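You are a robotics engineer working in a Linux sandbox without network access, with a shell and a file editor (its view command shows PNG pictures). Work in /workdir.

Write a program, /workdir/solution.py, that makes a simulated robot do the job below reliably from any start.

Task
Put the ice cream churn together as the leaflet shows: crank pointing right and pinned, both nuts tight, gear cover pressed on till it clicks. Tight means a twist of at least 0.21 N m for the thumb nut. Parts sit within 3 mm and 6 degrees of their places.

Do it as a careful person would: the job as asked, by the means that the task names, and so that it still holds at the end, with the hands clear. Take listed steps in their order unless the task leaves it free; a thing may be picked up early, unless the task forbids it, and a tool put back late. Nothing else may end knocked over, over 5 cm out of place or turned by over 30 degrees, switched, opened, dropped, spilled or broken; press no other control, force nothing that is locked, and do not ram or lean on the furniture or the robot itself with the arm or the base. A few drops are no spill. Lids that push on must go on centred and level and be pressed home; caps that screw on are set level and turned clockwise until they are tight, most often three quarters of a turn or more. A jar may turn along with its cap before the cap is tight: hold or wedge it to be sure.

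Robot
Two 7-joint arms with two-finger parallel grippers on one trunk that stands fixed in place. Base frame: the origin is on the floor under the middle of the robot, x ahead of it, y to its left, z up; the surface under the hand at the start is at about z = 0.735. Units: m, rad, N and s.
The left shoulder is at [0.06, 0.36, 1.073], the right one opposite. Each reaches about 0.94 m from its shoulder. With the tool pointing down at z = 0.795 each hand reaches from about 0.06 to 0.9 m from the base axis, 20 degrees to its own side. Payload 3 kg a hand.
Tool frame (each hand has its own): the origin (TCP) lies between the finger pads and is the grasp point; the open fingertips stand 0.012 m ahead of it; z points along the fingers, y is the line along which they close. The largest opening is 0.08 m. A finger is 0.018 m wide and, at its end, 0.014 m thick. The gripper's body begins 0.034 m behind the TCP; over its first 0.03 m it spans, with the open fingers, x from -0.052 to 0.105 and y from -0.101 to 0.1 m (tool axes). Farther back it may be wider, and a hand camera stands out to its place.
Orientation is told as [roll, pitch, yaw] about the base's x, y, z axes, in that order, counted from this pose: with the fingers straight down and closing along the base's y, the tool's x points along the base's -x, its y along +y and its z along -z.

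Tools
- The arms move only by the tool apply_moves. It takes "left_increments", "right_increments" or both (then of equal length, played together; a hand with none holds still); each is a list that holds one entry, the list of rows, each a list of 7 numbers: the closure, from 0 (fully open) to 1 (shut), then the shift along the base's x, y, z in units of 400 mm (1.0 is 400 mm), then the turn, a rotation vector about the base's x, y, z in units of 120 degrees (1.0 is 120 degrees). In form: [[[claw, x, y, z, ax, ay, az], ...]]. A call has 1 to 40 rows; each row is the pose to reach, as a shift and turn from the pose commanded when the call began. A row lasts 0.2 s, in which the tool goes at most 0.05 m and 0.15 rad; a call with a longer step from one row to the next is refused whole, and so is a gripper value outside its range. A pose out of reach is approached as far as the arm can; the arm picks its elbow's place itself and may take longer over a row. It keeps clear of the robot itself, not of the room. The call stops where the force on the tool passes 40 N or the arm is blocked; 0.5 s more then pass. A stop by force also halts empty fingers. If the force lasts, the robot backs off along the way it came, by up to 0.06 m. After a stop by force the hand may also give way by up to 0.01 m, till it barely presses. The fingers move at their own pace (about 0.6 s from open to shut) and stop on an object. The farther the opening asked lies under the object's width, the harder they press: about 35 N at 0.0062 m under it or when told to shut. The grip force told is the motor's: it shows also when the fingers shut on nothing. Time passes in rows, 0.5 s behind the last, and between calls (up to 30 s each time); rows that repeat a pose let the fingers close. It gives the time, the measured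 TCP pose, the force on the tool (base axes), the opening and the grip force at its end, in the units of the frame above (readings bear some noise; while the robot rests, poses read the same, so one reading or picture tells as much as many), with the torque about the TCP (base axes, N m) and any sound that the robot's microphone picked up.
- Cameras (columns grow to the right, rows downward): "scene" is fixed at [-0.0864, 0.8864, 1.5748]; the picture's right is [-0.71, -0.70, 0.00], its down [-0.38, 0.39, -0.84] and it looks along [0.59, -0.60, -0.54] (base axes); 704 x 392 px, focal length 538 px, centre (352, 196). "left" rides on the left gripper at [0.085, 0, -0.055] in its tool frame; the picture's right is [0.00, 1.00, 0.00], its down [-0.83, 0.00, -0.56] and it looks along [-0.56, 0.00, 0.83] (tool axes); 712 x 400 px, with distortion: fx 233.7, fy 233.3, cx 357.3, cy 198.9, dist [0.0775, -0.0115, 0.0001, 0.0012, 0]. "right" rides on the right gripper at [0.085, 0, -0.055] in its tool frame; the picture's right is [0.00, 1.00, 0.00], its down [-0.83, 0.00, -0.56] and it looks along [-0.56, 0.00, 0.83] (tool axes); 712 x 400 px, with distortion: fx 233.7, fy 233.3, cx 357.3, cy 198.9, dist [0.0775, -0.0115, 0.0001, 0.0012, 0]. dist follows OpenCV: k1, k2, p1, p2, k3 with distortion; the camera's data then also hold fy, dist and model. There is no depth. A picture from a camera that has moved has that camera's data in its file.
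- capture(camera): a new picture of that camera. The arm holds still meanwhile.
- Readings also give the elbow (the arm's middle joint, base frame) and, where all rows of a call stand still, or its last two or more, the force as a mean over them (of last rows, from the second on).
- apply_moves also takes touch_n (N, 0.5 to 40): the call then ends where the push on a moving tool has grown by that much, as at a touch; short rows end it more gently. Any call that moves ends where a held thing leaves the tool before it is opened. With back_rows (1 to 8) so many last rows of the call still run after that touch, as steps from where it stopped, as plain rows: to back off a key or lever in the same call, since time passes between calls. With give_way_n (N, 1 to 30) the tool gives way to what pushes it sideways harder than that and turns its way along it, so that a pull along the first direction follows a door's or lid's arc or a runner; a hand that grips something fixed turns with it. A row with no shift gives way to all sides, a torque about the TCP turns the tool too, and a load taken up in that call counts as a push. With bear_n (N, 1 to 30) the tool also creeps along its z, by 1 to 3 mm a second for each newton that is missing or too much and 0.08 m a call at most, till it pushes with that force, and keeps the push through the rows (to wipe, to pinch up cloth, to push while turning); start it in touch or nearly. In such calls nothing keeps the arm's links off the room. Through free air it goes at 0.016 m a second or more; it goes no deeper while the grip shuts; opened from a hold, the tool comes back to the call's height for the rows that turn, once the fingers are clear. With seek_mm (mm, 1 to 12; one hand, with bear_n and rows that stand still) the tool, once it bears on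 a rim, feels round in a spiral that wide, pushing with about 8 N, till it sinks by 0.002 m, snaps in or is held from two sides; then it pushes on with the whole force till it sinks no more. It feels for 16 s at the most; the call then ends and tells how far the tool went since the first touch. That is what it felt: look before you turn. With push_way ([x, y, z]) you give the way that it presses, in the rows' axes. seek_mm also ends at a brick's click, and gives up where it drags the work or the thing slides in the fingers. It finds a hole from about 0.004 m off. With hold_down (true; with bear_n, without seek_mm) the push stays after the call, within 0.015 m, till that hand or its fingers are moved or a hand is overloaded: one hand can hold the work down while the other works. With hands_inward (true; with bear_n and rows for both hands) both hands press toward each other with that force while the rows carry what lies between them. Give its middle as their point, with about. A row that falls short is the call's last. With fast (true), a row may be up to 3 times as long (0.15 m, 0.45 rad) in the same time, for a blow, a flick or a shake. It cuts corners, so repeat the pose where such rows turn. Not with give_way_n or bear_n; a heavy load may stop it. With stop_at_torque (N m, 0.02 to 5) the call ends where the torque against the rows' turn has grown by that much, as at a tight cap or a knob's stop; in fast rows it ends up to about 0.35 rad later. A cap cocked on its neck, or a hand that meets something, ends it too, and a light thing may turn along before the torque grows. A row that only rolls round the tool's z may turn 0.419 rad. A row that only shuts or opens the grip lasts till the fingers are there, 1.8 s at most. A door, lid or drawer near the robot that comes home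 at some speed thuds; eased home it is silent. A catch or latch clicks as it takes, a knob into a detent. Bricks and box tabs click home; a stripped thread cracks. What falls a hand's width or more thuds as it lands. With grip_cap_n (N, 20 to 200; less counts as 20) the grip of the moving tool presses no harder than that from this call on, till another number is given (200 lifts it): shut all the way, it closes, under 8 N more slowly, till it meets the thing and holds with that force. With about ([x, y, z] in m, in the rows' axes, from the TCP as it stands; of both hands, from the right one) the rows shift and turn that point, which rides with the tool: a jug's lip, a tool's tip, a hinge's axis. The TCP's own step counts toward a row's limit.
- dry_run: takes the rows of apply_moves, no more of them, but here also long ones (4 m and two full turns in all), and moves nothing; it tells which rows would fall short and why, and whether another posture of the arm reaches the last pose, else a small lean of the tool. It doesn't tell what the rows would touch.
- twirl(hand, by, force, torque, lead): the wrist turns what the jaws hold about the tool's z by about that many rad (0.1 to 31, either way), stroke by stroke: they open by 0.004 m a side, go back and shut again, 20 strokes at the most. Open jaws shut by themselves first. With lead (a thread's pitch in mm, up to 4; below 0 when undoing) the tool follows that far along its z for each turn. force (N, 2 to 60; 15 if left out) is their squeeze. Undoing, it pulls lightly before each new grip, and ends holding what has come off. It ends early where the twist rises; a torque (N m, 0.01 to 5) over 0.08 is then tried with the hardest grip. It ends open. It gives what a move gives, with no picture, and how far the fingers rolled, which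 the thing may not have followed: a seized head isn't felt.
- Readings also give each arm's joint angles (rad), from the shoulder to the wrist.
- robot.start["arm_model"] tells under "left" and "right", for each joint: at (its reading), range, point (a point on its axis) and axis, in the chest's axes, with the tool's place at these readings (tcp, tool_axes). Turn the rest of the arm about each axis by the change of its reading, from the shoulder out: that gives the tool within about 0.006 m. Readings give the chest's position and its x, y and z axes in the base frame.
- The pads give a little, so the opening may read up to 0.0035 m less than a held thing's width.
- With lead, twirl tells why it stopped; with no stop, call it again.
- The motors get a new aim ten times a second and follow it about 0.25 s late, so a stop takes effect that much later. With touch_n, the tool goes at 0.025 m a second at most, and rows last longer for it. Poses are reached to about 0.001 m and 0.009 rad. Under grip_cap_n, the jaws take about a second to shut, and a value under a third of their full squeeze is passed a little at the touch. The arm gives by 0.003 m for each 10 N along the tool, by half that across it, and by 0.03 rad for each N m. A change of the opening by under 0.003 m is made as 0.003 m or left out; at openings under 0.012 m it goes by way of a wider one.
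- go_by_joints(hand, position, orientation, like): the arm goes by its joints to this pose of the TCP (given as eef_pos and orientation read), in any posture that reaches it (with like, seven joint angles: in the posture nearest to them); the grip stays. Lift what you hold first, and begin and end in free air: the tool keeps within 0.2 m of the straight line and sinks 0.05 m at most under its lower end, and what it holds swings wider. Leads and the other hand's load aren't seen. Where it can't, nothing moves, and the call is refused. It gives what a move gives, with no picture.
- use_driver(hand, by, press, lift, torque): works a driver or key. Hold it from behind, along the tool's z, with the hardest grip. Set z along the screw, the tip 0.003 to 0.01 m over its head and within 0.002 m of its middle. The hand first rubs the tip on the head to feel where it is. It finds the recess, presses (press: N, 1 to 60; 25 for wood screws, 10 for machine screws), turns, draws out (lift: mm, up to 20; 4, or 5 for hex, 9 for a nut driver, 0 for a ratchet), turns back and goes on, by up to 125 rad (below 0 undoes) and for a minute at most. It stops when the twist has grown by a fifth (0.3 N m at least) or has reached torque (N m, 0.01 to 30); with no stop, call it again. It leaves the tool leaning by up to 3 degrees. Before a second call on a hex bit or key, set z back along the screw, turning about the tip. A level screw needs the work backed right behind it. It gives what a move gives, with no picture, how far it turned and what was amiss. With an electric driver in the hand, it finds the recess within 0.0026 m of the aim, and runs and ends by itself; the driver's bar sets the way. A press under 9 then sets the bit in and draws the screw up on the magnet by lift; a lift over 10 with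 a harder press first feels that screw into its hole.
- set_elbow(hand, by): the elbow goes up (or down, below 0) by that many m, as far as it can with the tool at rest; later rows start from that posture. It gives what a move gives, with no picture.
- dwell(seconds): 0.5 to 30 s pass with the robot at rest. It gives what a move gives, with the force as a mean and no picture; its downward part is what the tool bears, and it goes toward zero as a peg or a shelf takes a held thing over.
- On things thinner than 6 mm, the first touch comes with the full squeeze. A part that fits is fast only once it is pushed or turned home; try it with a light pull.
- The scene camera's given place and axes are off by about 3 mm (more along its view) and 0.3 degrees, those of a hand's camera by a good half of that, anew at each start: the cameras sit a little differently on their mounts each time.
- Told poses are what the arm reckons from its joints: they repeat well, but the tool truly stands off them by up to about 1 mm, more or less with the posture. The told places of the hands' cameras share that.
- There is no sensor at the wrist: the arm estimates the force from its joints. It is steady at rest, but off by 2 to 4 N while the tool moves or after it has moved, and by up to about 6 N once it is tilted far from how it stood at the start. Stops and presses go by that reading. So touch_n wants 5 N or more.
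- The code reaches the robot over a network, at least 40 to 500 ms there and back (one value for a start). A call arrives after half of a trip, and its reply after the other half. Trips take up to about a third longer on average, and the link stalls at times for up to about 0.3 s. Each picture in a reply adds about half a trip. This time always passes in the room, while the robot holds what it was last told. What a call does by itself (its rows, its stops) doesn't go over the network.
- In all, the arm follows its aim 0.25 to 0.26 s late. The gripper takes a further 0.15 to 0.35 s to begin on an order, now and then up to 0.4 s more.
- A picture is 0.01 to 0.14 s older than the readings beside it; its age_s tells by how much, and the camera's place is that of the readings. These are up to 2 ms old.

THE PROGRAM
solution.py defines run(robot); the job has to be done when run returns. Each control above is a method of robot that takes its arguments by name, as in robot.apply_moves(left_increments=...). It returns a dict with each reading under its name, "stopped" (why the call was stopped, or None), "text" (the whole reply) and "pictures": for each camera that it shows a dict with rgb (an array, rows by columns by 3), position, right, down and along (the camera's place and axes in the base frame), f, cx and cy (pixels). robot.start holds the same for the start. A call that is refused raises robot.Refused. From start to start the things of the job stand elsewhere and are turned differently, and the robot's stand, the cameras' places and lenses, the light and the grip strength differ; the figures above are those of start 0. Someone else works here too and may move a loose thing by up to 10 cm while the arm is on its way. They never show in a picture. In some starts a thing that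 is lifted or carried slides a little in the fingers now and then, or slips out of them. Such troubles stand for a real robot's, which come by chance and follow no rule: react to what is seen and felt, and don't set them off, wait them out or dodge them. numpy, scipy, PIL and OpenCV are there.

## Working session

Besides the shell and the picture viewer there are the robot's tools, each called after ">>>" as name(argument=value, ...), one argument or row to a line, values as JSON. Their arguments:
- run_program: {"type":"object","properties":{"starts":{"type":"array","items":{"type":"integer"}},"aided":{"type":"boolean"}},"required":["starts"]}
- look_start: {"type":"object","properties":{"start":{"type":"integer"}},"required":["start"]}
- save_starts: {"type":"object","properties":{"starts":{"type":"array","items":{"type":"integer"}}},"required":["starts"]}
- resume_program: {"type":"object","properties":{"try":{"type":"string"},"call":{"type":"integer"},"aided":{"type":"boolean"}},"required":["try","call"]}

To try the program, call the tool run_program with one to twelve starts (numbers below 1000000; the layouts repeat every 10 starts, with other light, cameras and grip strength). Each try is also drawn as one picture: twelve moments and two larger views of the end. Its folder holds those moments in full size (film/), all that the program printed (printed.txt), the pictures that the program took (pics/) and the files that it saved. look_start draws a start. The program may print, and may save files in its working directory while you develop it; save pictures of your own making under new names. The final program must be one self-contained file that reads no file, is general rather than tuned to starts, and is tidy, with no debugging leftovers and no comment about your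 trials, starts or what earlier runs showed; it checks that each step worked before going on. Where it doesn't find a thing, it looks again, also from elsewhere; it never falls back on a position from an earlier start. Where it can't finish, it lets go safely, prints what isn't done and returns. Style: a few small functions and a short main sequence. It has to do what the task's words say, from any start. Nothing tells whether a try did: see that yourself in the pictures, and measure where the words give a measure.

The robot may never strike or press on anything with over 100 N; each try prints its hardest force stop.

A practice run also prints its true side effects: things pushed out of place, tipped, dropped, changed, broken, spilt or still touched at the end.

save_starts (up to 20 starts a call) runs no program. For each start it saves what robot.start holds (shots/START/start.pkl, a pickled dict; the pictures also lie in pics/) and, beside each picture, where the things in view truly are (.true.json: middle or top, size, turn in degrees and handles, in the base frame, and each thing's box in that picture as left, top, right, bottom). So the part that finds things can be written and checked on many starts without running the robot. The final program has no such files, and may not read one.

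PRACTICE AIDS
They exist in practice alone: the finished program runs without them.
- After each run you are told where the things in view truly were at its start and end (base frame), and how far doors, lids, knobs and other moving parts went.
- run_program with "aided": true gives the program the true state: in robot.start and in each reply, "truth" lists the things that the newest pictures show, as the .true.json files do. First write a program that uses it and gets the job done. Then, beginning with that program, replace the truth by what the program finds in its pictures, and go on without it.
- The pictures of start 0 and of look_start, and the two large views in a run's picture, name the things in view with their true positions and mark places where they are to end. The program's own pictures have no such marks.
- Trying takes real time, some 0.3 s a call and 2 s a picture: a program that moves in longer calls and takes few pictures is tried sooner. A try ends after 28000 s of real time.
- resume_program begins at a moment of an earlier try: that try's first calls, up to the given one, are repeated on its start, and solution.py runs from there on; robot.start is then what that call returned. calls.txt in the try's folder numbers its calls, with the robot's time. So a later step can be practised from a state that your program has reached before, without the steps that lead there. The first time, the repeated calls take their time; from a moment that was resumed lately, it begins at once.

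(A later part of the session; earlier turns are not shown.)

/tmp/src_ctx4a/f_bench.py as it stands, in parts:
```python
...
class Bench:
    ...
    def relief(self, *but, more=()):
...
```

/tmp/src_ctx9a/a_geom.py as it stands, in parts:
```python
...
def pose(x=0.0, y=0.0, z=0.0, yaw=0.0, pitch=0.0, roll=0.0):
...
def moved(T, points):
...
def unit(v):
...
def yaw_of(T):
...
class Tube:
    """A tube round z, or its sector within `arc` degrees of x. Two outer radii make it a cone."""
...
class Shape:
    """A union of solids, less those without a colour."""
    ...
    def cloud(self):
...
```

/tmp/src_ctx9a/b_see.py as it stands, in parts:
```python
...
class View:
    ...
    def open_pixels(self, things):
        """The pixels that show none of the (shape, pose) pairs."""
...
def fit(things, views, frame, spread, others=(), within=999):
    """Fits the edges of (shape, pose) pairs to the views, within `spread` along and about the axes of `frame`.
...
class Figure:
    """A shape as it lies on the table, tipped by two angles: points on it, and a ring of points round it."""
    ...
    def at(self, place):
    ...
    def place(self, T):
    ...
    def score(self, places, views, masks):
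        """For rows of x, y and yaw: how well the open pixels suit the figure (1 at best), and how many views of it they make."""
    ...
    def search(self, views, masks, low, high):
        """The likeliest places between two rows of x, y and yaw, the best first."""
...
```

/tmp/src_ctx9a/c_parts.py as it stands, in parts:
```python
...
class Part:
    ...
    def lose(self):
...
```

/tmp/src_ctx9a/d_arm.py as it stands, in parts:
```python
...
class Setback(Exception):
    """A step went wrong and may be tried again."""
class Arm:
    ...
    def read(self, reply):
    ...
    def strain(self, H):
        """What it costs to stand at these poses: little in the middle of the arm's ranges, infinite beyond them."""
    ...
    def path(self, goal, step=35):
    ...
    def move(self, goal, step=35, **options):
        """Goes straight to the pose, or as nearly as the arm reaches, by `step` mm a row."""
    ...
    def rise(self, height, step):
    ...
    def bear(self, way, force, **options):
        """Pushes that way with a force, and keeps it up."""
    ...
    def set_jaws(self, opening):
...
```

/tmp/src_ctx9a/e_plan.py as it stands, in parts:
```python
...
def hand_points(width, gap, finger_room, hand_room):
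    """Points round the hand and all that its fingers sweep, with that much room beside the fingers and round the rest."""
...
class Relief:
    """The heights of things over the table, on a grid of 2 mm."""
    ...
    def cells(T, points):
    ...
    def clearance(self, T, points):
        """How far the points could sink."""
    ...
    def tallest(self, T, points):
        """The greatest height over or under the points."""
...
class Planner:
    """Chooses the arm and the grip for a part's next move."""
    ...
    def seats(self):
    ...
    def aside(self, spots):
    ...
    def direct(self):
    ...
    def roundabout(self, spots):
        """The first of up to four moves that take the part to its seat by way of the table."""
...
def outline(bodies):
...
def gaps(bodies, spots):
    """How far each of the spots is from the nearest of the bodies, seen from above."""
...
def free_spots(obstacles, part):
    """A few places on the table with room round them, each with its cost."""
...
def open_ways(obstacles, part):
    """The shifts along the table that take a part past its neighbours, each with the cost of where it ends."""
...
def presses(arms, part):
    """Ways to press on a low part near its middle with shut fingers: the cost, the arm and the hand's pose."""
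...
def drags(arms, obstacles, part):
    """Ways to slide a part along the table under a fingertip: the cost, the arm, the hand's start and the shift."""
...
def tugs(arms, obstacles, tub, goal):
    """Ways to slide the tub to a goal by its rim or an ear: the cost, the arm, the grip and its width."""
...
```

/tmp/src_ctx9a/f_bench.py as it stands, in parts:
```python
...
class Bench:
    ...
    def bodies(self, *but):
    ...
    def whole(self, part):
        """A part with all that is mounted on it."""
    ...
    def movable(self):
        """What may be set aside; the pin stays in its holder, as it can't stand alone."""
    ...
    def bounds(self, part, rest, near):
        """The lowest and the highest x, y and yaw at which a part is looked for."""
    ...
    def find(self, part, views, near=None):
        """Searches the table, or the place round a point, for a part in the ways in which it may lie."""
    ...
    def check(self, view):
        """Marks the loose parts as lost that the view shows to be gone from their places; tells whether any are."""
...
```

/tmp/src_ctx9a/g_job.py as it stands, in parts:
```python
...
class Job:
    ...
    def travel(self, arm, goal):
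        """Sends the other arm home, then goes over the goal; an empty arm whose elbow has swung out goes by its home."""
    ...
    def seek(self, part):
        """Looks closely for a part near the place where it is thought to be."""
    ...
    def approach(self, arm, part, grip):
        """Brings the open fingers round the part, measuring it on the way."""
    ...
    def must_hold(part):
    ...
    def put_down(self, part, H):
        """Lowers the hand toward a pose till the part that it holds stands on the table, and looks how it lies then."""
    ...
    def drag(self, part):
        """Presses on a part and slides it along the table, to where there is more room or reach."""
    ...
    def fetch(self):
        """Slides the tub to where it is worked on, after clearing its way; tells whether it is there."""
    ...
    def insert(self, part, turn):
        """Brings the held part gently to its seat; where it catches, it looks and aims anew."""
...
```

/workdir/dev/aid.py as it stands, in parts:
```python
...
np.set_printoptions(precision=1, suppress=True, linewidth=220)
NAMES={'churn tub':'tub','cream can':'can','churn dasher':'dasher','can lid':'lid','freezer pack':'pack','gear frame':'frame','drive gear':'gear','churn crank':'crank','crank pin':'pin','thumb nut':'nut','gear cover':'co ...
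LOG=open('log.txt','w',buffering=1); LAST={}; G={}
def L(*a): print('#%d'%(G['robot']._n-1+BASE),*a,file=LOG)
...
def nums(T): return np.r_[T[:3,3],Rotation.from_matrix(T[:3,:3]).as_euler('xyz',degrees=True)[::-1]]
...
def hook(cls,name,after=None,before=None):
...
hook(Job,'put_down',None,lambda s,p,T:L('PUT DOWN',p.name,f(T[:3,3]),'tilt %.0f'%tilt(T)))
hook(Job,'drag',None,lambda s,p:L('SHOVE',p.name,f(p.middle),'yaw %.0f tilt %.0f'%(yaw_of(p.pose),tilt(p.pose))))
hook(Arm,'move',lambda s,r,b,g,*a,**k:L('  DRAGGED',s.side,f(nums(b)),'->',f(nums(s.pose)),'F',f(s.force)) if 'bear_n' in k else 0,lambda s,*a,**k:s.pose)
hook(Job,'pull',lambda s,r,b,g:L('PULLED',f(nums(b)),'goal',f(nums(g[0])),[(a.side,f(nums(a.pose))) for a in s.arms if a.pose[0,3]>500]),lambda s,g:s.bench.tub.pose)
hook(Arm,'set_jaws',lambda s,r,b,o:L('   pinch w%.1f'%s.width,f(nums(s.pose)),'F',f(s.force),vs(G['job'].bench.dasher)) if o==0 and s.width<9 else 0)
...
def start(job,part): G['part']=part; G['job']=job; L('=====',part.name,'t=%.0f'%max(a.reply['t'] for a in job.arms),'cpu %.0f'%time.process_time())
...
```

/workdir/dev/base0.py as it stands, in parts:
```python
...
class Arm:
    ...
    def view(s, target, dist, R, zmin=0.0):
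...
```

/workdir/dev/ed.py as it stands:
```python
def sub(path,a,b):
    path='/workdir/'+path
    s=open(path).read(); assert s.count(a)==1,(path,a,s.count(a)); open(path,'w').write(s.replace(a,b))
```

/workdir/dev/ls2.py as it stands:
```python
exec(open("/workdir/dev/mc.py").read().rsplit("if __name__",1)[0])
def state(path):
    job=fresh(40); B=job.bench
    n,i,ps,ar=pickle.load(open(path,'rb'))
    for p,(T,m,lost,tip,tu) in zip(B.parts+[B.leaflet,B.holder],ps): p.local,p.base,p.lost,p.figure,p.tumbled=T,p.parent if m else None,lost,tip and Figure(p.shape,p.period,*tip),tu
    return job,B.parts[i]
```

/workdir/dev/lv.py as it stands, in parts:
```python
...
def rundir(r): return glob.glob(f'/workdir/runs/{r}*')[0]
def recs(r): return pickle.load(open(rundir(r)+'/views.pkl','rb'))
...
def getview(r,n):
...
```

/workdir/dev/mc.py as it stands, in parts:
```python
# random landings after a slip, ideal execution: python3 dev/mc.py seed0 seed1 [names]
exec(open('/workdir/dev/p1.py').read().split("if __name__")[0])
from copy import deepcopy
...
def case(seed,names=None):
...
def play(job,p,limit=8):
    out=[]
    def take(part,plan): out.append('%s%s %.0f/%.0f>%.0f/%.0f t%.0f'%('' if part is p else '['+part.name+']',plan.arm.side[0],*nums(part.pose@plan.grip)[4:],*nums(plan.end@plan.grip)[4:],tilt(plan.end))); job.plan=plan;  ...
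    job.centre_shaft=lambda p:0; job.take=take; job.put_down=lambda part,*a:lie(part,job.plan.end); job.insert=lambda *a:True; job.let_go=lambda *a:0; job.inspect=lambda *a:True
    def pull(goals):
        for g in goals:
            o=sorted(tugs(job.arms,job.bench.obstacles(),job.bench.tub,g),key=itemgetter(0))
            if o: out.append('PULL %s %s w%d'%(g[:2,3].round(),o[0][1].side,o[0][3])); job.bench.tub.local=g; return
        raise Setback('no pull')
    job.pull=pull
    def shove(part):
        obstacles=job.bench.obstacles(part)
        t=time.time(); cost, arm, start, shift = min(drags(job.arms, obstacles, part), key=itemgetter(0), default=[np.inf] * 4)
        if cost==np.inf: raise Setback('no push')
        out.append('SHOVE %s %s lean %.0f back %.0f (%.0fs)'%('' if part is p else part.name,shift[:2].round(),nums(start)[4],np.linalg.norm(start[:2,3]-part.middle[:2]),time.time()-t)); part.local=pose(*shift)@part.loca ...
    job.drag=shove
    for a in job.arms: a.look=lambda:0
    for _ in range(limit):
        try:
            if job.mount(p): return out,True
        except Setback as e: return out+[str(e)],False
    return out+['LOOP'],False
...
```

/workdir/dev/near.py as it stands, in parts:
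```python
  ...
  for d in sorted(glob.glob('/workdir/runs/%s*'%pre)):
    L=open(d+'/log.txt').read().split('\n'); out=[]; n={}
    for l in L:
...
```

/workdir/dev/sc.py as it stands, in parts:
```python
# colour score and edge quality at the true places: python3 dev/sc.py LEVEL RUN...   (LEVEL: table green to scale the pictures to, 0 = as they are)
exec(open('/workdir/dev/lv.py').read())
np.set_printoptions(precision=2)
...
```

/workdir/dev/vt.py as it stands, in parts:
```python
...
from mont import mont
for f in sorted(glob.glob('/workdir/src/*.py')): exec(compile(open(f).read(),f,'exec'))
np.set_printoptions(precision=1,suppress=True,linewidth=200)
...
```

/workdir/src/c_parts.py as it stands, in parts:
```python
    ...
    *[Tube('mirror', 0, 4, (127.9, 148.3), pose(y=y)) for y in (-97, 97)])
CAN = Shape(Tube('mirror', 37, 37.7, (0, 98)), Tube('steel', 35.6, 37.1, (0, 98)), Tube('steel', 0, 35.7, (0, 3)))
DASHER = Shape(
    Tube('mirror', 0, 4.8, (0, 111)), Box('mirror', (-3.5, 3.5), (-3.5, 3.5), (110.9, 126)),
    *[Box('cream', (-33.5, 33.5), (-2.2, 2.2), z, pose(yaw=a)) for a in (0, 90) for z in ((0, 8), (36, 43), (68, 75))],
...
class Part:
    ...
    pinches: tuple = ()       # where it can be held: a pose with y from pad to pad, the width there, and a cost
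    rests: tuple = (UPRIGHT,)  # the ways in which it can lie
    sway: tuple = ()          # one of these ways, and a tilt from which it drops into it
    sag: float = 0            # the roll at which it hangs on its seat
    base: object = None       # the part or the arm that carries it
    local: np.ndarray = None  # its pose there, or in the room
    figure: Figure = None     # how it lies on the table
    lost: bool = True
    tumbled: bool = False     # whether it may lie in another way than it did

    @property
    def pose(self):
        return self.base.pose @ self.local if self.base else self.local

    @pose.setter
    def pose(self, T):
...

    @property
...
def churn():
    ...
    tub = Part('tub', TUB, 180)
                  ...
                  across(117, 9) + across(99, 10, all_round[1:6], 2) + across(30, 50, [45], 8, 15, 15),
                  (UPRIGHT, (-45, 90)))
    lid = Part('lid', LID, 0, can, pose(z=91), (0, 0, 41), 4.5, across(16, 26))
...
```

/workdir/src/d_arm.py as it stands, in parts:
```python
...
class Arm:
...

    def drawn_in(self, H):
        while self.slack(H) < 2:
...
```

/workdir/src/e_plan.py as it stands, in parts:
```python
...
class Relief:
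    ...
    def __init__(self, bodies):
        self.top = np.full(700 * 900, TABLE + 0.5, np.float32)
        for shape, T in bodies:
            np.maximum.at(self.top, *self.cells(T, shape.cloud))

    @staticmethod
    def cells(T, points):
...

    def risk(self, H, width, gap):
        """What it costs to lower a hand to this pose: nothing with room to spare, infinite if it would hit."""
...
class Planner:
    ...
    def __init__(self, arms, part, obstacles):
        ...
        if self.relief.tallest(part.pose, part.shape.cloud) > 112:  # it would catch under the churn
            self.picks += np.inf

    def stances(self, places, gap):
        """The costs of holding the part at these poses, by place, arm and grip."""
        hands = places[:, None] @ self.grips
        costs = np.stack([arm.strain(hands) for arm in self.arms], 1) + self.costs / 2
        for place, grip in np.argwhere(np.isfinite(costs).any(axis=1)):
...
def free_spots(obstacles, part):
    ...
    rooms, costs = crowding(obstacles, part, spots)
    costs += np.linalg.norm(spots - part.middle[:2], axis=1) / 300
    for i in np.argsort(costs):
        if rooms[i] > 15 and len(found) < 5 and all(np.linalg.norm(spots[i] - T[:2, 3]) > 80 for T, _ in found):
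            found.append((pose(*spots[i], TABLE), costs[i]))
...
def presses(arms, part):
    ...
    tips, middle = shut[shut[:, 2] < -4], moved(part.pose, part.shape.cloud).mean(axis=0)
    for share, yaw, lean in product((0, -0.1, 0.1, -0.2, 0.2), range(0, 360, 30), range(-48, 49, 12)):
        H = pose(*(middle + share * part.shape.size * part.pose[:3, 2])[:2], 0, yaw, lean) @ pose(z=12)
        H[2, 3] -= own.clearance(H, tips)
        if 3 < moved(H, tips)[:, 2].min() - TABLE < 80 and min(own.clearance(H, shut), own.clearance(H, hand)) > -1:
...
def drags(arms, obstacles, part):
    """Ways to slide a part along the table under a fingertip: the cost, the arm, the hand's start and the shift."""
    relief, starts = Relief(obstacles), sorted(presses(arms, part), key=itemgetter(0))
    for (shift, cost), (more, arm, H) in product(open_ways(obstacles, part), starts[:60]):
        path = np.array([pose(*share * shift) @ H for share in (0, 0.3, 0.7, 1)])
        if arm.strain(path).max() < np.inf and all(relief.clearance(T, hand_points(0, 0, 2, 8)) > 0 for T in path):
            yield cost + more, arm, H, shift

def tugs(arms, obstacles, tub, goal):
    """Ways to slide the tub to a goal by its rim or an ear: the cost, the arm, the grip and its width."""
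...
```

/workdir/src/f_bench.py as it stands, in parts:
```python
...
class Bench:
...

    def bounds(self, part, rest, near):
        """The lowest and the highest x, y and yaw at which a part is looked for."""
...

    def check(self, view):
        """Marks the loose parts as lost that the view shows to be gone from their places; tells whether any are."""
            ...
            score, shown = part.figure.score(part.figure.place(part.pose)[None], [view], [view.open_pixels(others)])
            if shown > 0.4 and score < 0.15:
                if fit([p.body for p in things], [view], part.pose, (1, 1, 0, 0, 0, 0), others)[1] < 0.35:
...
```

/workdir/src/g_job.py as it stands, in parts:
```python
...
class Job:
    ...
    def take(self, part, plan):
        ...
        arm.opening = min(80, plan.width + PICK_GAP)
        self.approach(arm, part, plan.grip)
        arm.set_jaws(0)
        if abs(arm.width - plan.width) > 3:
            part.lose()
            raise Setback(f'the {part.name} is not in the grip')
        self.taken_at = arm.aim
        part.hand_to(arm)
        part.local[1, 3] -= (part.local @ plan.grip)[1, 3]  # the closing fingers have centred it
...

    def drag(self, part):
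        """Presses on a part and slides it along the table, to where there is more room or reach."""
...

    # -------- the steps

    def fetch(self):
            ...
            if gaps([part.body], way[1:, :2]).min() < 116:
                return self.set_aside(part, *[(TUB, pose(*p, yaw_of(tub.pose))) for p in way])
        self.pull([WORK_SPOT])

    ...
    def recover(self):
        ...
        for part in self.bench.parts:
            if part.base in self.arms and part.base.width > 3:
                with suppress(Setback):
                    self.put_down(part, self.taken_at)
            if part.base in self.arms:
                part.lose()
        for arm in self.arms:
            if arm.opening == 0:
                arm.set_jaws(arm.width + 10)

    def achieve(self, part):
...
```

```bash
cd /workdir && export OMP_NUM_THREADS=1 OPENBLAS_NUM_THREADS=1 && cat > /tmp/e.py <<'EOF'
import sys; sys.path.insert(0,'/workdir/dev')
from ed import sub
c,d,e,f,g=('/workdir/src/'+n+'.py' for n in('c_parts','d_arm','e_plan','f_bench','g_job'))
sub(c,"CAN = Shape(Tube('mirror', 37, 37.7, (0, 98)), Tube('steel', 35.6, 37.1, (0, 98)), Tube('steel', 0, 35.7, (0, 3)))",
"""CAN = Shape(
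    Tube('mirror', 37, 37.7, (0, 98)), Tube('steel', 35.6, 37.1, (0.9, 98)), Tube('steel', 0, 35.7, (0.9, 3)),
    Tube('table', 0, 37.1, (0, 1)))  # when it lies, its bottom mirrors the table""")
sub(c,"(UPRIGHT, (-45, 90)))","(UPRIGHT, (-45, 90), (0, 90)))")
sub(c,"""    tumbled: bool = False     # whether it may lie in another way than it did
""","""    tumbled: bool = False     # whether it may lie in another way than it did
    balked: tuple = ()        # the hand's poses in which it failed to take it
""")
sub(d,"""    def drawn_in(self, H):""",'''    def wrist_balls(self, H):
        """For each of the poses, the middles of balls of 70 mm radius that hold the wrist and the forearm's end."""
        up = H[:, :3, 2]
        forearm = unit(H[:, :3, 3] + 207 * up - self.shoulder)
        side = unit(np.cross(up, forearm))
        middle = H[:, :3, 3] + 207 * up - 88 * np.cross(side, up)
        return np.stack([middle + a * side - b * forearm for a, b in product((-85, 0, 85), (0, 90))], 1)

    def drawn_in(self, H):''')
sub(e,"""        for shape, T in bodies:
            np.maximum.at(self.top, *self.cells(T, shape.cloud))
""","""        for shape, T in bodies:
            np.maximum.at(self.top, *self.cells(T, shape.cloud))
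        self.points = cKDTree(np.vstack([moved(T, shape.cloud[::7]) for shape, T in bodies]))
""")
sub(e,"""    def risk(self, H, width, gap):""",'''    def strain(self, arm, H):
        """What it costs an arm to stand at these poses; infinite also where its wrist would hit."""
        costs = arm.strain(H)
        room = self.points.query(arm.wrist_balls(H[costs < np.inf]), distance_upper_bound=90)[0].min(axis=1)
        costs[costs < np.inf] += np.where(room < 70, np.inf, (90 - room).clip(0) / 15)
        return costs

    def risk(self, H, width, gap):''')
sub(e,"np.stack([arm.strain(hands) for arm in self.arms], 1)","np.stack([self.relief.strain(arm, hands) for arm in self.arms], 1)")
sub(e,"""            self.picks += np.inf
""","""            self.picks += np.inf
        for H in part.balked[1:]:
            turns = inv(H) @ part.pose @ part.turns()[:, None, None] @ self.grips
            self.picks += 3 * (np.trace(turns, axis1=-2, axis2=-1) > 3.7)
""")
sub(e,"if arm.strain(path).max() < np.inf and all(relief.clearance(T, hand_points(0, 0, 2, 8)) > 0 for T in path):",
"if relief.strain(arm, path).max() < np.inf and all(relief.clearance(T, hand) > 0 for T in path):")
sub(e,"relief, starts = Relief(obstacles), sorted(presses(arms, part), key=itemgetter(0))",
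"relief, hand, starts = Relief(obstacles), hand_points(0, 0, 2, 8), sorted(presses(arms, part), key=itemgetter(0))")
sub(e,"costs += np.linalg.norm(spots - part.middle[:2], axis=1) / 300","costs += np.linalg.norm(spots - part.middle[:2], axis=1) / 150")
sub(e,"len(found) < 5","len(found) < 6")
sub(f,"            if shown > 0.4 and score < 0.15:","            if shown > 0.4 and score < 0.15 and unit(view.eye - part.middle)[2] > 0.3:")
sub(g,"""        self.approach(arm, part, plan.grip)
        arm.set_jaws(0)
        if abs""","""        part.balked += (part.pose @ plan.grip,)
        self.approach(arm, part, plan.grip)
        arm.set_jaws(0)
        if abs""")
sub(g,"        self.taken_at = arm.aim\n","        self.taken_at, part.balked = arm.aim, ()\n")
s=open(g).read()
a=s.index('    def drag(self, part):'); b=s.index('    # -------- the steps')
s=s[:a]+'''    def drag(self, part, arm, start, shift):
        """Presses on a part and slides it along the table."""
        part.lose()
        arm.opening = 3
        self.travel(arm, start)
        arm.go(pose(z=25) @ start, 15)
        arm.move(pose(z=-8) @ start, 3, touch_n=6)
        arm.bear(-UP, 12)
        arm.move(pose(*shift) @ arm.pose, 5, bear_n=12, push_way=[0, 0, -1])
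        arm.aim = arm.pose
        arm.rise(30, 8)
        part.pose = pose(*shift) @ part.pose
        self.seek(part)

    def pull(self, goals, costs):
        """Slides the tub to that one of the goals that costs least, together with the way to get it there."""
        tub, obstacles = self.bench.tub, self.bench.obstacles()
        ways = [(cost + more, goal, *way) for goal, cost in zip(goals, costs)
                for more, *way in tugs(self.arms, obstacles, tub, goal)]
        if not ways:
            tub.lose()
            raise Setback('the tub is out of reach')
        _, goal, arm, grip, width = min(ways, key=itemgetter(0))
        arm.opening = width + PICK_GAP
        self.approach(arm, tub, grip)
        tub.lose()
        arm.set_jaws(0)
        arm.go(goal @ grip, 6)
        arm.set_jaws(width + PICK_GAP)
        arm.rise(70, 12)

    def pull_off(self, part):
        """Slides the churn away from a part, and as little as may be into other things."""
        churn = self.bench.whole(self.bench.tub)
        goals = np.array([churn[0].pose @ pose(*70 * pose(yaw=a)[:3, 0]) for a in range(0, 360, 30)])
        own, rest = (gaps(bodies, goals[:, :2, 3]) for bodies in ([part.body], self.bench.obstacles(part, *churn)))
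        self.pull(goals, (2 * (116 - rest).clip(0) - own) / 5)

    def dislodge(self, part, neighbours=()):
        """Frees a part that can't be taken up: drags it or one of its neighbours, or slides the churn away."""
        by_churn = gaps([p.body for p in self.bench.whole(self.bench.tub)], outline([part.body])).min() < 60
        for one in [part] if by_churn else [part, *neighbours]:
            ways = list(drags(self.arms, self.bench.obstacles(one), one))
            if ways:
                return self.drag(one, *min(ways, key=itemgetter(0))[1:])
        if not by_churn:
            part.lose()
            raise Setback(f'no way to get at the {part.name}')
        self.pull_off(part)

    def set_aside(self, part, *taken):
        """Moves a part to a free spot that is clear of the (shape, pose) pairs too; tells whether there was a way."""
        obstacles = self.bench.obstacles(part)
        plan = Planner(self.arms, part, obstacles).aside(free_spots([*obstacles, *taken], part))
        if plan:
            self.take(part, plan)
            self.put_down(part, plan.end @ plan.grip)
        return bool(plan)

    def next_move(self, part, *without):
        planner = Planner(self.arms, part, self.bench.obstacles(part, *without))
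        return planner.direct() or planner.roundabout(free_spots(self.bench.obstacles(part), part))

    def make_room(self, part):
        """Moves what keeps the hands from a part's seat or from the part."""
        if Planner(self.arms, part, self.bench.obstacles(part)).seats[1].min() == np.inf and not self.fetch():
            return
        near = sorted(set(self.bench.movable()) - {part}, key=lambda p: np.linalg.norm(p.middle - part.middle))[:3]
        for neighbour in near:
            plan = self.next_move(part, neighbour)
            if plan and self.set_aside(neighbour, (HAND, part.pose @ plan.grip), (HAND, plan.end @ plan.grip)):
                return
        self.dislodge(part, near)

'''+s[b:]
open(g,'w').write(s)
sub(g,"""                return self.set_aside(part, *[(TUB, pose(*p, yaw_of(tub.pose))) for p in way])
        self.pull([WORK_SPOT])""","""                if not self.set_aside(part, *[(TUB, pose(*p, yaw_of(tub.pose))) for p in way]):
                    self.dislodge(part)
                return False
        self.pull([WORK_SPOT], [0])""")
sub(g,"""            if part.base in self.arms and part.base.width > 3:
                with suppress(Setback):
                    self.put_down(part, self.taken_at)
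""","""            if part.base in self.arms:
                with suppress(Setback):
                    part.base.set_jaws(0)
                    self.must_hold(part)
                    self.put_down(part, self.taken_at)
""")
a='/workdir/dev/aid.py'
sub(a,"hook(Job,'drag',None,lambda s,p:","hook(Job,'drag',None,lambda s,p,*a:")
sub(a,"hook(Job,'pull',lambda s,r,b,g:L('PULLED',f(nums(b)),'goal',f(nums(g[0])),","hook(Job,'pull',lambda s,r,b,g,c:L('PULLED',f(nums(b)),")
sub(a,"lambda s,g:s.bench.tub.pose)","lambda s,g,c:s.bench.tub.pose)")
m='/workdir/dev/mc.py'
s=open(m).read(); a=s.index('    def pull(goals):'); b=s.index('    job.drag=shove')
s=s[:a]+'''    def pull(goals,costs):
        B=job.bench; ways=[(c+more,g,more,*w) for g,c in zip(goals,costs) for more,*w in tugs(job.arms,B.obstacles(),B.tub,g)]
        if not ways: raise Setback('no pull')
        _,g,more,arm,_,w=min(ways,key=itemgetter(0)); out.append('PULL %s %s w%d c%.0f'%(g[:2,3].round(),arm.side,w,more)); B.tub.local=g
    job.pull=pull
    def shove(part,arm,start,shift):
        out.append('DRAG %s %s lean %.0f'%('' if part is p else part.name,shift[:2].round(),nums(start)[4])); part.local=pose(*shift)@part.local
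'''+s[b:]
open(m,'w').write(s)
EOF
python3 /tmp/e.py && (timeout 560 python3 dev/mc.py 0 25 > /tmp/mc1.txt & timeout 560 python3 dev/mc.py 25 50 > /tmp/mc2.txt; wait; cat /tmp/mc1.txt /tmp/mc2.txt | cut -c1-220)
```

```text
Traceback (most recent call last):
  File "/tmp/e.py", line 4, in <module>
    sub(c,"CAN = Shape(Tube('mirror', 37, 37.7, (0, 98)), Tube('steel', 35.6, 37.1, (0, 98)), Tube('steel', 0, 35.7, (0, 3)))",
    ~~~^^^^^^^^^^^^^^^^^^^^^^^^^^^^^^^^^^^^^^^^^^^^^^^^^^^^^^^^^^^^^^^^^^^^^^^^^^^^^^^^^^^^^^^^^^^^^^^^^^^^^^^^^^^^^^^^^^^^^^^^
  File "/workdir/dev/ed.py", line 3, in sub
    s=open(path).read(); assert s.count(a)==1,(path,a,s.count(a)); open(path,'w').write(s.replace(a,b))
      ~~~~^^^^^^
FileNotFoundError: [Errno 2] No such file or directory: '/workdir//workdir/src/c_parts.py'
```

```bash
cd /workdir && export OMP_NUM_THREADS=1 OPENBLAS_NUM_THREADS=1 && cat dev/ed.py && sed -i "s#'/workdir/'+path#path if path.startswith('/') else '/workdir/'+path#" dev/ed.py && cat dev/ed.py && python3 /tmp/e.py && (timeout 560 python3 dev/mc.py 0 25 > /tmp/mc1.txt & timeout 560 python3 dev/mc.py 25 50 > /tmp/mc2.txt; wait; cat /tmp/mc1.txt /tmp/mc2.txt | cut -c1-220)
```

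```text
def sub(path,a,b):
    path='/workdir/'+path
    s=open(path).read(); assert s.count(a)==1,(path,a,s.count(a)); open(path,'w').write(s.replace(a,b))
def sub(path,a,b):
    path=path if path.startswith('/') else '/workdir/'+path
    s=open(path).read(); assert s.count(a)==1,(path,a,s.count(a)); open(path,'w').write(s.replace(a,b))
ok   0 crank (90, 0) (696 -100 -142) tub 182 | r -42/0>48/0 t0 9s
ok   1 frame (0, 0) (853 -91 102) tub 216 | PULL [722. 150.] left w58 c-5, r -12/0>-12/0 t0, r -12/0>-12/0 t0 10s
ok   2 crank (0, 0) (555 -60 68) tub 218 | l -6/0>-6/0 t0 1s
ok   3 cover (0, 0) (589 -229 172) tub 337 | r -6/0>-6/0 t0 3s
ok   4 gear (180, 0) (719 -314 -71) tub 394 | r 42/-0>-23/0 t115, r 43/0>-29/0 t43, r -6/-0>-6/-0 t0 18s
ok   5 gear (180, 0) (724 -224 147) tub 304 | r -24/0>41/0 t115, r 43/0>-29/0 t43, r -6/-0>-6/0 t0 17s
ok   6 frame (0, 0) (897 -106 -54) tub 255 | r -24/0>-24/0 t0 5s
ok   7 pin (90, 0) (580 -88 -46) tub 219 | r 48/-0>-42/0 t0 2s
ok   8 gear (0, 0) (733 -313 158) tub 393 | r -6/0>-6/-0 t0 4s
FAIL 9 frame (0, 0) (917 -135 -30) tub 290 | DRAG crank [-18. -68.] lean -12, DRAG crank [ 30. -18.] lean 0, DRAG crank [-34.   9.] lean 0, DRAG crank [34. -9.] lean 0, DRAG crank [-34.   9.] lean 0, DRAG crank [34. -9.]
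ok   10 cover (180, 0) (719 -263 -112) tub 343 | r 48/-0>-30/0 t102, r 42/0>-48/0 t0 7s
ok   11 dasher (0, 0) (838 426 25) tub 365 | l 0/0>0/0 t0 11s
ok   12 nut (90, 0) (739 204 -18) tub 126 | PULL [722.  10.] right w58 c-6, DRAG  [30. 17.] lean 0, DRAG  [25. 25.] lean 0, l 0/0>0/0 t90, l 42/-0>-48/0 t0 31s
ok   13 crank (180, 0) (727 -72 -139) tub 152 | PULL [722. 150.] left w58 c-3, r 0/0>0/0 t180, r 48/0>-42/0 t90, r 48/0>-42/0 t0 8s
ok   14 dasher (0, 90) (805 399 -86) tub 330 | [pack]l -12/0>-12/0 t0, l 0/15>0/15 t90, l 40/-20>-48/0 t0, l 0/0>0/0 t0 37s
ok   15 pin (90, 0) (578 -45 53) tub 191 | DRAG  [  -0. -110.] lean -24, r 0/0>0/0 t90, r 42/0>-48/0 t0 5s
ok   16 nut (180, 0) (661 222 -45) tub 155 | l -18/-0>-18/0 t0 2s
ok   17 gear (180, 0) (679 -282 154) tub 364 | r 42/-0>-23/0 t115, r 43/0>-29/0 t43, r -6/-0>-6/-0 t0 16s
ok   18 crank (90, 0) (755 -92 87) tub 175 | r -6/0>-6/-0 t90, r 48/0>-42/0 t0 3s
ok   19 nut (90, 0) (632 143 -172) tub 110 | DRAG  [-28. 106.] lean -36, l 42/0>-48/0 t0 9s
ok   20 crank (0, 0) (680 -55 162) tub 141 | PULL [722. 150.] left w58 c-3, r 12/0>12/0 t0, r -6/0>-6/0 t0 4s
ok   21 pack (-90, 0) (807 437 152) tub 367 | l 0/0>0/0 t0 4s
ok   22 cover (90, 0) (720 -226 -160) tub 306 | r 0/0>0/0 t90, r 48/0>-42/0 t0 7s
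ok   23 can (90, 0) (799 206 169) tub 148 | DRAG  [34.  9.] lean 0, l 0/-30>0/0 t90, l 48/-0>-42/0 t0, l 0/0>0/0 t0 8s
ok   24 pack (0, 0) (631 446 -45) tub 377 | l 0/0>0/0 t0 4s
ok   25 nut (0, 0) (619 350 81) tub 288 | l 0/0>0/0 t0 9s
ok   26 crank (90, 0) (663 -63 -162) tub 155 | r 48/0>-42/0 t0 2s
ok   27 can (90, 0) (887 201 -20) tub 204 | DRAG  [-17.  30.] lean -36, l -6/-15>-6/-0 t90, l 0/15>0/0 t90, l 42/-0>-48/0 t0, l 0/0>0/0 t0 12s
ok   28 nut (45, 0) (574 315 -45) tub 277 | l 21/-0>-24/0 t0 2s
ok   29 pin (90, 0) (580 -64 -57) tub 202 | DRAG  [  -0. -110.] lean 0, r 42/0>-48/0 t0 4s
ok   30 dasher (0, 0) (860 281 -147) tub 244 | l -12/-0>-12/-0 t0 11s
ok   31 nut (45, 0) (571 362 18) tub 320 | l -6/0>-6/0 t0 2s
ok   32 crank (0, 0) (690 -163 -12) tub 245 | r -6/-0>-6/0 t0 1s
ok   33 crank (90, 0) (724 -169 -88) tub 249 | r -42/0>48/0 t0 1s
ok   34 can (0, 0) (859 136 62) tub 148 | l -18/0>-18/0 t0 2s
FAIL 35 dasher (-45, 90) (1004 434 163) tub 453 | DRAG lid [106. -28.] lean 0, DRAG lid [18. 30.] lean -12, DRAG lid [-25. -25.] lean -12, DRAG lid [30. 17.] lean -12, DRAG lid [-30. -18.] lean -12, DRAG lid [30. 17.] le
ok   36 pack (0, 0) (621 440 -167) tub 374 | l 0/0>0/0 t0 4s
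ok   37 dasher (0, 90) (803 242 -7) tub 181 | DRAG  [ 61. -35.] lean 12, DRAG  [ 9. 34.] lean -12, l 12/-15>10/31 t90, l 42/-0>-48/-0 t0, l 0/0>0/0 t0 32s
ok   38 lid (0, 0) (748 290 14) tub 212 | l 0/0>0/0 t0 1s
ok   39 pin (90, 0) (601 106 -157) tub 124 | PULL [722.  10.] right w58 c-4, DRAG  [ 28. 106.] lean 0, l 42/0>-48/0 t0 7s
ok   40 nut (180, 0) (599 243 171) tub 204 | l -18/0>-18/0 t0 2s
ok   41 nut (45, 0) (702 180 -128) tub 102 | PULL [722.  10.] right w58 c-6, l -4/11>-48/0 t0 10s
ok   42 dasher (0, 90) (886 490 -64) tub 441 | l 12/-15>12/-15 t90, l 42/-0>-48/0 t0, l 0/0>0/0 t0 23s
ok   43 nut (180, 0) (584 171 162) tub 165 | l 0/0>0/0 t0 2s
ok   44 gear (0, 0) (763 -240 59) tub 322 | r -6/0>-6/0 t0 4s
ok   45 pin (90, 0) (667 -72 -79) tub 162 | r -12/0>-12/0 t90, r 42/0>-48/0 t0 2s
ok   46 nut (45, 0) (626 193 -133) tub 149 | l 42/0>42/-0 t0 2s
ok   47 dasher (0, 90) (826 389 72) tub 326 | l 0/15>0/-30 t90, l 40/-20>-48/0 t0, l 0/0>0/0 t0 14s
ok   48 dasher (-45, 90) (871 417 136) tub 368 | l 0/30>0/30 t90, l 42/-0>-48/0 t0, l 0/0>0/0 t0 23s
ok   49 can (0, 0) (852 289 -101) tub 246 | l -6/0>-6/0 t0 1s
```

```bash
cd /workdir && export OMP_NUM_THREADS=1 OPENBLAS_NUM_THREADS=1 && cat > /tmp/a.py <<'EOF'
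exec(open('/workdir/dev/ls2.py').read())
for seed in (9,35):
    job,p,txt=case(seed); B=job.bench; print(txt, p.middle, B.leaflet.middle, yaw_of(B.leaflet.pose))
    pr=sorted(presses(job.arms,p),key=itemgetter(0)); print(len(pr),[(round(float(c),1),a.side,nums(H)) for c,a,H in pr[:5]])
    ow=list(open_ways(B.obstacles(p),p)); print(len(ow),[s[:2].round() for s,c in ow][:20])
    R_=Relief(B.obstacles(p)); print([(float(R_.strain(a,H[None])[0]),float(R_.clearance(H,hand_points(0,0,2,8)))) for c,a,H in pr[:10]])
    P=Planner(job.arms,p,B.obstacles(p)); print(P.picks.min(), R_.tallest(p.pose,p.shape.cloud))
EOF
python3 /tmp/a.py
```

```text
9 frame (0, 0) (917 -135 -30) tub 290 [ 917.1 -134.8  745.3] [1052.3  183.9  866.8] 15.000000000000002
0 []
55 [array([35.,  0.]), array([70.,  0.]), array([110.,   0.]), array([34.,  9.]), array([30., 17.]), array([ 9., 34.]), array([ 0., 35.]), array([ 0., 70.]), array([-9., 34.]), array([-18.,  68.]), array([-28., 106.]), array([-17.,  30.]), array([-35.,  61.]), array([-55.,  95.]), array([-25.,  25.]), array([-49.,  49.]), array([-78.,  78.]), array([-30.,  17.]), array([-61.,  35.]), array([-34.,   9.])]
[]
inf 0.5
35 dasher (-45, 90) (1004 434 163) tub 453 [1003.8  434.4  760.2] [1030.5   41.4  866.8] -5.0
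0 []
71 [array([35.,  0.]), array([70.,  0.]), array([110.,   0.]), array([34.,  9.]), array([68., 18.]), array([106.,  28.]), array([30., 17.]), array([61., 35.]), array([95., 55.]), array([25., 25.]), array([49., 49.]), array([78., 78.]), array([18., 30.]), array([35., 61.]), array([55., 95.]), array([ 9., 34.]), array([18., 68.]), array([ 28., 106.]), array([ 0., 35.]), array([ 0., 70.])]
[]
inf 0.5
```

```bash
cd /workdir && export OMP_NUM_THREADS=1 OPENBLAS_NUM_THREADS=1 && cat > /tmp/e.py <<'EOF'
import sys; sys.path.insert(0,'/workdir/dev')
from ed import sub
c,d,e,f,g=('/workdir/src/'+n+'.py' for n in('c_parts','d_arm','e_plan','f_bench','g_job'))
sub(e,"""    for share, yaw, lean in product((0, -0.1, 0.1, -0.2, 0.2), range(0, 360, 30), range(-48, 49, 12)):
        H = pose(*(middle + share * part.shape.size * part.pose[:3, 2])[:2], 0, yaw, lean) @ pose(z=12)
""","""    axes = part.pose[:3, [0, 1] if abs(part.pose[2, 2]) > 0.9 else [2]].T  # so that it won't roll away
    for axis, share, yaw, lean in product(axes, np.arange(-3, 4) / 10, range(0, 360, 30), range(-48, 49, 12)):
        H = pose(*(middle + share * part.shape.size * axis)[:2], 0, yaw, lean) @ pose(z=12)
""")
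s=open(e).read(); a=s.index('    relief, hand, starts = '); b=s.index('def tugs(')
s=s[:a]+'''    relief, hand = Relief(obstacles), hand_points(0, 0, 2, 8)

    def free(arm, *path):
        return relief.strain(arm, np.array(path)).max() < np.inf and all(relief.clearance(H, hand) > 0 for H in path)

    starts = sorted((start for start in presses(arms, part) if free(*start[1:])), key=itemgetter(0))
    for (shift, cost), (more, arm, H) in product(open_ways(obstacles, part), starts[:50]):
        if free(arm, *(pose(*share * shift) @ H for share in (0.3, 0.7, 1))):
            yield cost + more, arm, H, shift


'''+s[b:]
open(e,'w').write(s)
sub(g,"""        near = sorted(set(self.bench.movable()) - {part}, key=lambda p: np.linalg.norm(p.middle - part.middle))[:3]
        for neighbour in near:
            plan = self.next_move(part, neighbour)
            if plan and self.set_aside(neighbour, (HAND, part.pose @ plan.grip), (HAND, plan.end @ plan.grip)):
                return
        self.dislodge(part, near)
""","""        near, stuck = sorted(set(self.bench.movable()) - {part}, key=lambda p: np.linalg.norm(p.middle - part.middle)), []
        for neighbour in near[:3]:
            plan = self.next_move(part, neighbour)
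            if plan and self.set_aside(neighbour, (HAND, part.pose @ plan.grip), (HAND, plan.end @ plan.grip)):
                return
            stuck += [neighbour] * bool(plan)
        self.dislodge(part, stuck)
""")
sub(g,"""        by_churn = gaps([p.body for p in self.bench.whole(self.bench.tub)], outline([part.body])).min() < 60
        for one in [part] if by_churn else [part, *neighbours]:
""","""        for one in (part, *neighbours):
""")
sub(g,"        if not by_churn:\n","        if gaps([p.body for p in self.bench.whole(self.bench.tub)], outline([part.body])).min() > 70:\n")
EOF
python3 /tmp/e.py && (timeout 570 python3 dev/mc.py - 9,35,1,12,13,20,39,41,50,51,52,53,54,55,56,57,58,59,60,61,62,63,64,65,66,67,68,69,70,71,72,73,74 > /tmp/mc1.txt & timeout 570 python3 dev/mc.py 75 115 > /tmp/mc2.txt; wait; cat /tmp/mc1.txt /tmp/mc2.txt | grep -E "FAIL|DRAG|PULL" | cut -c1-240; cat /tmp/mc?.txt | wc -l)
```

```text
ok   9 frame (0, 0) (917 -135 -30) tub 290 | DRAG  [ 18. -68.] lean 48, r 42/-0>42/0 t0 14s
FAIL 35 dasher (-45, 90) (1004 434 163) tub 453 | no way to get at the dasher 14s
ok   1 frame (0, 0) (853 -91 102) tub 216 | DRAG  [  9. -34.] lean -24, DRAG  [ 35. -61.] lean -24, r -18/0>-18/0 t0, r -6/-0>-6/0 t0 10s
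ok   12 nut (90, 0) (739 204 -18) tub 126 | PULL [722.  10.] right w58 c-6, DRAG  [30. 17.] lean 0, DRAG  [25. 25.] lean 0, l 0/0>0/0 t90, l 42/-0>-48/0 t0 30s
ok   13 crank (180, 0) (727 -72 -139) tub 152 | DRAG  [  -0. -110.] lean -24, r 0/-0>0/-0 t180, r 48/0>-42/0 t90, r 48/0>-42/0 t0 8s
ok   20 crank (0, 0) (680 -55 162) tub 141 | DRAG  [ 55. -95.] lean -24, r -6/0>-6/0 t0 3s
ok   39 pin (90, 0) (601 106 -157) tub 124 | PULL [722.  10.] right w58 c-4, DRAG  [ 28. 106.] lean 0, l 42/0>-48/0 t0 7s
ok   41 nut (45, 0) (702 180 -128) tub 102 | PULL [722.  10.] right w58 c-6, l -4/11>-48/0 t0 9s
ok   55 pin (90, 0) (782 -1 -89) tub 101 | PULL [722. 150.] left w58 c-3, r -12/0>-12/0 t90, r 42/0>-48/0 t0 5s
ok   63 frame (0, 0) (822 -62 10) tub 174 | DRAG  [ 30. -18.] lean -24, DRAG  [  28. -106.] lean -24, r -18/0>-18/0 t0 9s
ok   66 pin (90, 0) (639 -31 37) tub 138 | PULL [722. 150.] left w58 c-3, l 36/0>36/0 t90, r -6/-0>-6/-0 t90, r 42/0>-48/0 t0 7s
ok   71 pin (90, 0) (632 -93 14) tub 195 | DRAG  [ 55. -95.] lean 0, r 0/0>0/0 t90, r 42/0>-48/0 t0 5s
ok   90 nut (90, 0) (634 151 -108) tub 113 | DRAG  [  0. 110.] lean -36, l -6/0>-6/0 t90, l 42/-0>-48/0 t0 14s
ok   93 pin (90, 0) (657 -36 20) tub 133 | PULL [722. 150.] left w58 c-3, r 36/-0>36/0 t90, r 42/-0>-48/0 t0 5s
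ok   98 pack (-90, 0) (684 226 -75) tub 151 | DRAG  [95. 55.] lean -36, l 0/0>0/0 t90, l 48/-0>-42/0 t0 13s
ok   104 gear (180, 0) (717 -31 -95) tub 111 | PULL [722. 150.] left w58 c-3, r -18/0>47/0 t115, r 43/-0>-29/-0 t43, r -12/0>-12/0 t0 19s
ok   110 nut (45, 0) (607 141 25) tub 130 | DRAG  [  0. 110.] lean -24, l 2/-11>-42/0 t0 9s
78
```

```bash
cd /workdir && export OMP_NUM_THREADS=1 OPENBLAS_NUM_THREADS=1 && (python3 dev/p1.py up 40 41 42 43 44 45 46 47 48 49 2>&1 | awk '{k=$1; $1=""; a[k]=a[k] ";" $0} END{for(k in a) print k, a[k]}' | sed 's/ t0 [0-9]*s//g' | sort > /tmp/p1.txt &) ; grep -H -E "find dasher" runs/049_start6[47]/log.txt | head -20 | cut -c1-150; cat > /tmp/a.py <<'EOF'
exec(open('/workdir/dev/lv.py').read())
import re
def last(r,n,k=3): return [x[0] for x in recs(r) if x[0]<=n][-k:]
for r in ('049_start64','049_start66','049_start67'):
    lines=[l for l in open(rundir(r)+'/log.txt') if 'find dasher' in l and ('LOST' in l or 'tilt 90' in l)][:3]
    for l in lines:
        n=int(l.split()[0][1:]); near='near' in l
        vs=[getview(r,m) for m in last(r,n,3 if near else 4)]
        B=Bench()
        for p,(a,T,lost,b) in zip(B.parts,vs[-1].parts): p.local,p.lost=T,lost
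        d=B.dasher; d.tumbled=True; t0=time.time()
        tr=[t for v in vs for t in v.truth if t['name']=='churn dasher']
        B.find(d,vs,d.middle if near else None)
        print(r,l.strip()[:70],'=>','LOST' if d.lost else (d.middle,nums(d.pose)[3:]),'true',tr and np.array(tr[-1]['centre'])*1000,'%.0fs'%(time.time()-t0))
EOF
python3 /tmp/a.py; sleep 100; cat /tmp/p1.txt
```

```text
runs/049_start64/log.txt:#77 find dasher wide LOST
runs/049_start64/log.txt:#91 find dasher wide LOST
runs/049_start64/log.txt:#110 find dasher wide LOST
runs/049_start64/log.txt:#125 find dasher wide LOST
runs/049_start64/log.txt:#144 find dasher wide LOST
runs/049_start64/log.txt:#158 find dasher wide LOST
runs/049_start64/log.txt:#177 find dasher wide LOST
runs/049_start64/log.txt:#193 find dasher wide LOST
runs/049_start67/log.txt:#145 find dasher wide LOST
runs/049_start67/log.txt:#159 find dasher wide LOST
runs/049_start67/log.txt:#178 find dasher wide LOST
runs/049_start67/log.txt:#193 find dasher wide LOST
runs/049_start67/log.txt:#212 find dasher wide LOST
runs/049_start67/log.txt:#226 find dasher wide LOST
runs/049_start67/log.txt:#245 find dasher wide LOST
runs/049_start67/log.txt:#261 find dasher wide LOST
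049_start64 #77 find dasher wide LOST => (array([849.3, 274.1, 768.5]), array([-1.1,  0. , 90. ])) true [848. 273. 768.] 7s
049_start64 #91 find dasher wide LOST => LOST true [848. 273. 768.] 5s
049_start64 #110 find dasher wide LOST => LOST true [848. 273. 768.] 5s
049_start66 #55 find dasher wide LOST => LOST true [856. 451. 799.] 4s
049_start66 #357 find dasher wide (854.1 457.2 760.2) yaw 90 tilt 90 => (array([851.7, 454.2, 768.5]), array([-1.8,  0. , 90. ])) true [851. 453. 768.] 7s
049_start66 #367 find dasher near LOST => (array([851. , 453.5, 768.5]), array([-1.7,  0. , 90. ])) true [851. 453. 768.] 4s
049_start67 #145 find dasher wide LOST => (array([832.3, 315.2, 768.5]), array([-17.2,   0. ,  90. ])) true [832. 313. 768.] 9s
049_start67 #159 find dasher wide LOST => LOST true [832. 313. 768.] 5s
049_start67 #178 find dasher wide LOST => (array([832.3, 315.6, 768.5]), array([-17.4,   0. ,  90. ])) true [832. 313. 768.] 9s
```

```bash
cd /workdir && export OMP_NUM_THREADS=1 OPENBLAS_NUM_THREADS=1 && cat > /tmp/a.py <<'EOF'
exec(open('/workdir/dev/lv.py').read())
def last(r,n,k=3): return [x[0] for x in recs(r) if x[0]<=n][-k:]
F=Figure(DASHER,90,0,90)
for r,pl,cases in (('049_start64',(849.3,274.1,-1.1),[(77,4),(91,10),(110,4),(125,10)]),('049_start67',(832.3,315.2,-17.2),[(145,4),(159,10),(178,4)]),('049_start66',(851,453.5,-1.7),[(357,4),(380,6),(399,4)])):
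    for n,k in cases:
        vs=[getview(r,m) for m in last(r,n,k)]; others=vs[-1].bodies; masks=[v.open_pixels(others) for v in vs]
        m,q=fit([(DASHER,F.at(np.array(pl)))],vs,pose(*pl[:2],TABLE),(3,3,0,0,0,4),others); p=F.place(m@F.at(np.array(pl)))
        places=F.search(vs,masks,(NEAR,RIGHT,-360),(FAR,LEFT,360))
        print(r,n,last(r,n,k),'q %.2f s %.2f'%(q,F.score(p[None],vs,masks)[0][0]),p,'search',places[:3].round().tolist(),(F.score(places,vs,masks)[0][:3]*100).round())
EOF
python3 /tmp/a.py; cat /tmp/p1.txt
```

```text
049_start64 77 [70, 72, 75, 77] q 0.59 s 0.30 [849.3 274.1  -1.1] search [[851.0, 276.0, 356.0], [851.0, 325.0, 176.0], [527.0, 216.0, -357.0]] [33. 27. 25.]
049_start64 91 [70, 72, 75, 77, 80, 82, 84, 87, 89, 91] q 0.56 s 0.41 [849.6 274.1  -1.1] search [[852.0, 275.0, 359.0], [851.0, 324.0, 178.0], [521.0, -378.0, -358.0]] [41. 32. 23.]
049_start64 110 [103, 105, 108, 110] q 0.59 s 0.31 [849.3 274.1  -1. ] search [[531.0, -367.0, 3.0], [528.0, 223.0, -357.0], [529.0, 98.0, 3.0]] [26. 26. 26.]
049_start64 125 [103, 105, 108, 110, 113, 115, 117, 121, 123, 125] q 0.56 s 0.40 [849.6 273.9  -1.1] search [[851.0, 273.0, -360.0], [852.0, 325.0, -180.0], [848.0, 242.0, -7.0]] [41. 30. 23.]
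049_start67 145 [137, 139, 143, 145] q 0.59 s 0.54 [832.3 315.2 -17.3] search [[832.0, 316.0, 343.0], [848.0, 363.0, -198.0], [527.0, 79.0, 1.0]] [55. 37. 30.]
049_start67 159 [137, 139, 143, 145, 148, 150, 152, 155, 157, 159] q 0.59 s 0.56 [832.2 315.4 -17.3] search [[832.0, 316.0, 342.0], [851.0, 365.0, 156.0], [823.0, 284.0, -16.0]] [57. 38. 32.]
049_start67 178 [171, 173, 176, 178] q 0.61 s 0.52 [832.2 315.5 -17.4] search [[832.0, 317.0, 341.0], [849.0, 362.0, 161.0], [527.0, 85.0, 1.0]] [54. 37. 31.]
049_start66 357 [349, 351, 355, 357] q 0.60 s 0.42 [851.7 454.2  -1.8] search [[853.0, 454.0, -360.0], [529.0, 78.0, -360.0], [530.0, 117.0, 360.0]] [41. 32. 31.]
049_start66 380 [369, 371, 373, 376, 378, 380] q 0.64 s 0.35 [851.3 453.3  -1.5] search [[521.0, -405.0, -1.0], [521.0, -56.0, -358.0], [519.0, -1.0, 3.0]] [22. 22. 20.]
049_start66 399 [392, 394, 397, 399] q 0.60 s 0.40 [851.4 454.   -1.6] search [[853.0, 505.0, 180.0], [529.0, 149.0, -360.0], [528.0, 82.0, -0.0]] [31. 27. 27.]
```

```bash
cd /workdir && export OMP_NUM_THREADS=1 OPENBLAS_NUM_THREADS=1 && cat /tmp/p1.txt && cat > /tmp/e.py <<'EOF'
import sys; sys.path.insert(0,'/workdir/dev')
from ed import sub
b,c,d,e,f,g=('/workdir/src/'+n+'.py' for n in('b_see','c_parts','d_arm','e_plan','f_bench','g_job'))
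import os
if not os.path.exists(b): b='/workdir/src/b_see.py'
s=open(f).read(); i=s.index('    def bounds('); j=s.index('    def check(')
s=s[:i]+'''    def ranges(self, part, rest, near):
        """The lowest and the highest x, y and yaw of each stretch of the table in which a part is looked for."""
        turn = {TUB: 100, LEAFLET: 45}.get(part.shape, 360)
        table = (NEAR, RIGHT, -turn), (FAR, LEFT, turn)

        def around(point, reach):
            return np.clip([(*point[:2] - reach, -turn), (*point[:2] + reach, turn)], *table)

        if part is self.pin and rest == UPRIGHT and not self.holder.lost:
            return [around(self.holder.middle, 2)]
        if near is not None:
            return [around(near, 40)]
        return [table, around(part.middle, 150)] if part.tumbled else [table]

    def find(self, part, views, near=None):
        """Searches the table, or the place round a point, for a part in the ways in which it may lie."""
        part.lost, found, last = True, [], part.local
        others, least = self.bodies(), 0.05 if part is self.tub else 0.25  # what is in the tub hides its colours
        masks = [view.open_pixels(others) for view in views]

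        def weigh(figure, place):
            part.pose, wide = figure.at(place), 1.5 + figure.radius / 25
            motion, quality = fit([p.body for p in self.whole(part)], views, pose(*place[:2], TABLE),
                                  (wide, wide, 0, 0, 0, 4), others)
            place, part.local = figure.place(motion @ part.pose), last
            score = figure.score(place[None], views, masks)[0][0]
            if quality > 0.36 and score > least:
                found.append((quality + score, figure, place))

        for rest in {UPRIGHT, *part.rests * part.tumbled}:
            figure = Figure(part.shape, part.period, *rest)
            for low, high in self.ranges(part, rest, near):
                places = figure.search(views, masks, low, high)
                for place in places[figure.score(places, views, masks)[0] > least - 0.03]:
                    weigh(figure, place)
        if found:
            _, figure, place = max(found, key=itemgetter(0))
            for turn in (-18, -9, 9, 18) * bool(figure.period):
                weigh(figure, place + (0, 0, turn))
            _, part.figure, place = max(found, key=itemgetter(0))
            part.pose, part.lost = part.figure.at(place), False
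            if part is self.pin and self.holder.lost:
                self.holder.pose, self.holder.lost = part.pose, False

'''+s[j:]
open(f,'w').write(s)
EOF
python3 /tmp/e.py; grep -n "default_rng" src/*.py
```

```text
src/b_see.py:156:            tries = np.random.default_rng(0).normal(size=(1200, 6)) * np.linspace(0, 1.3, 1200)[:, None]
src/b_see.py:181:        rng, tip = np.random.default_rng(0), pose(pitch=pitch, roll=roll)
src/b_see.py:229:        rng, points = np.random.default_rng(0), self.points[self.colours == self.main]
```

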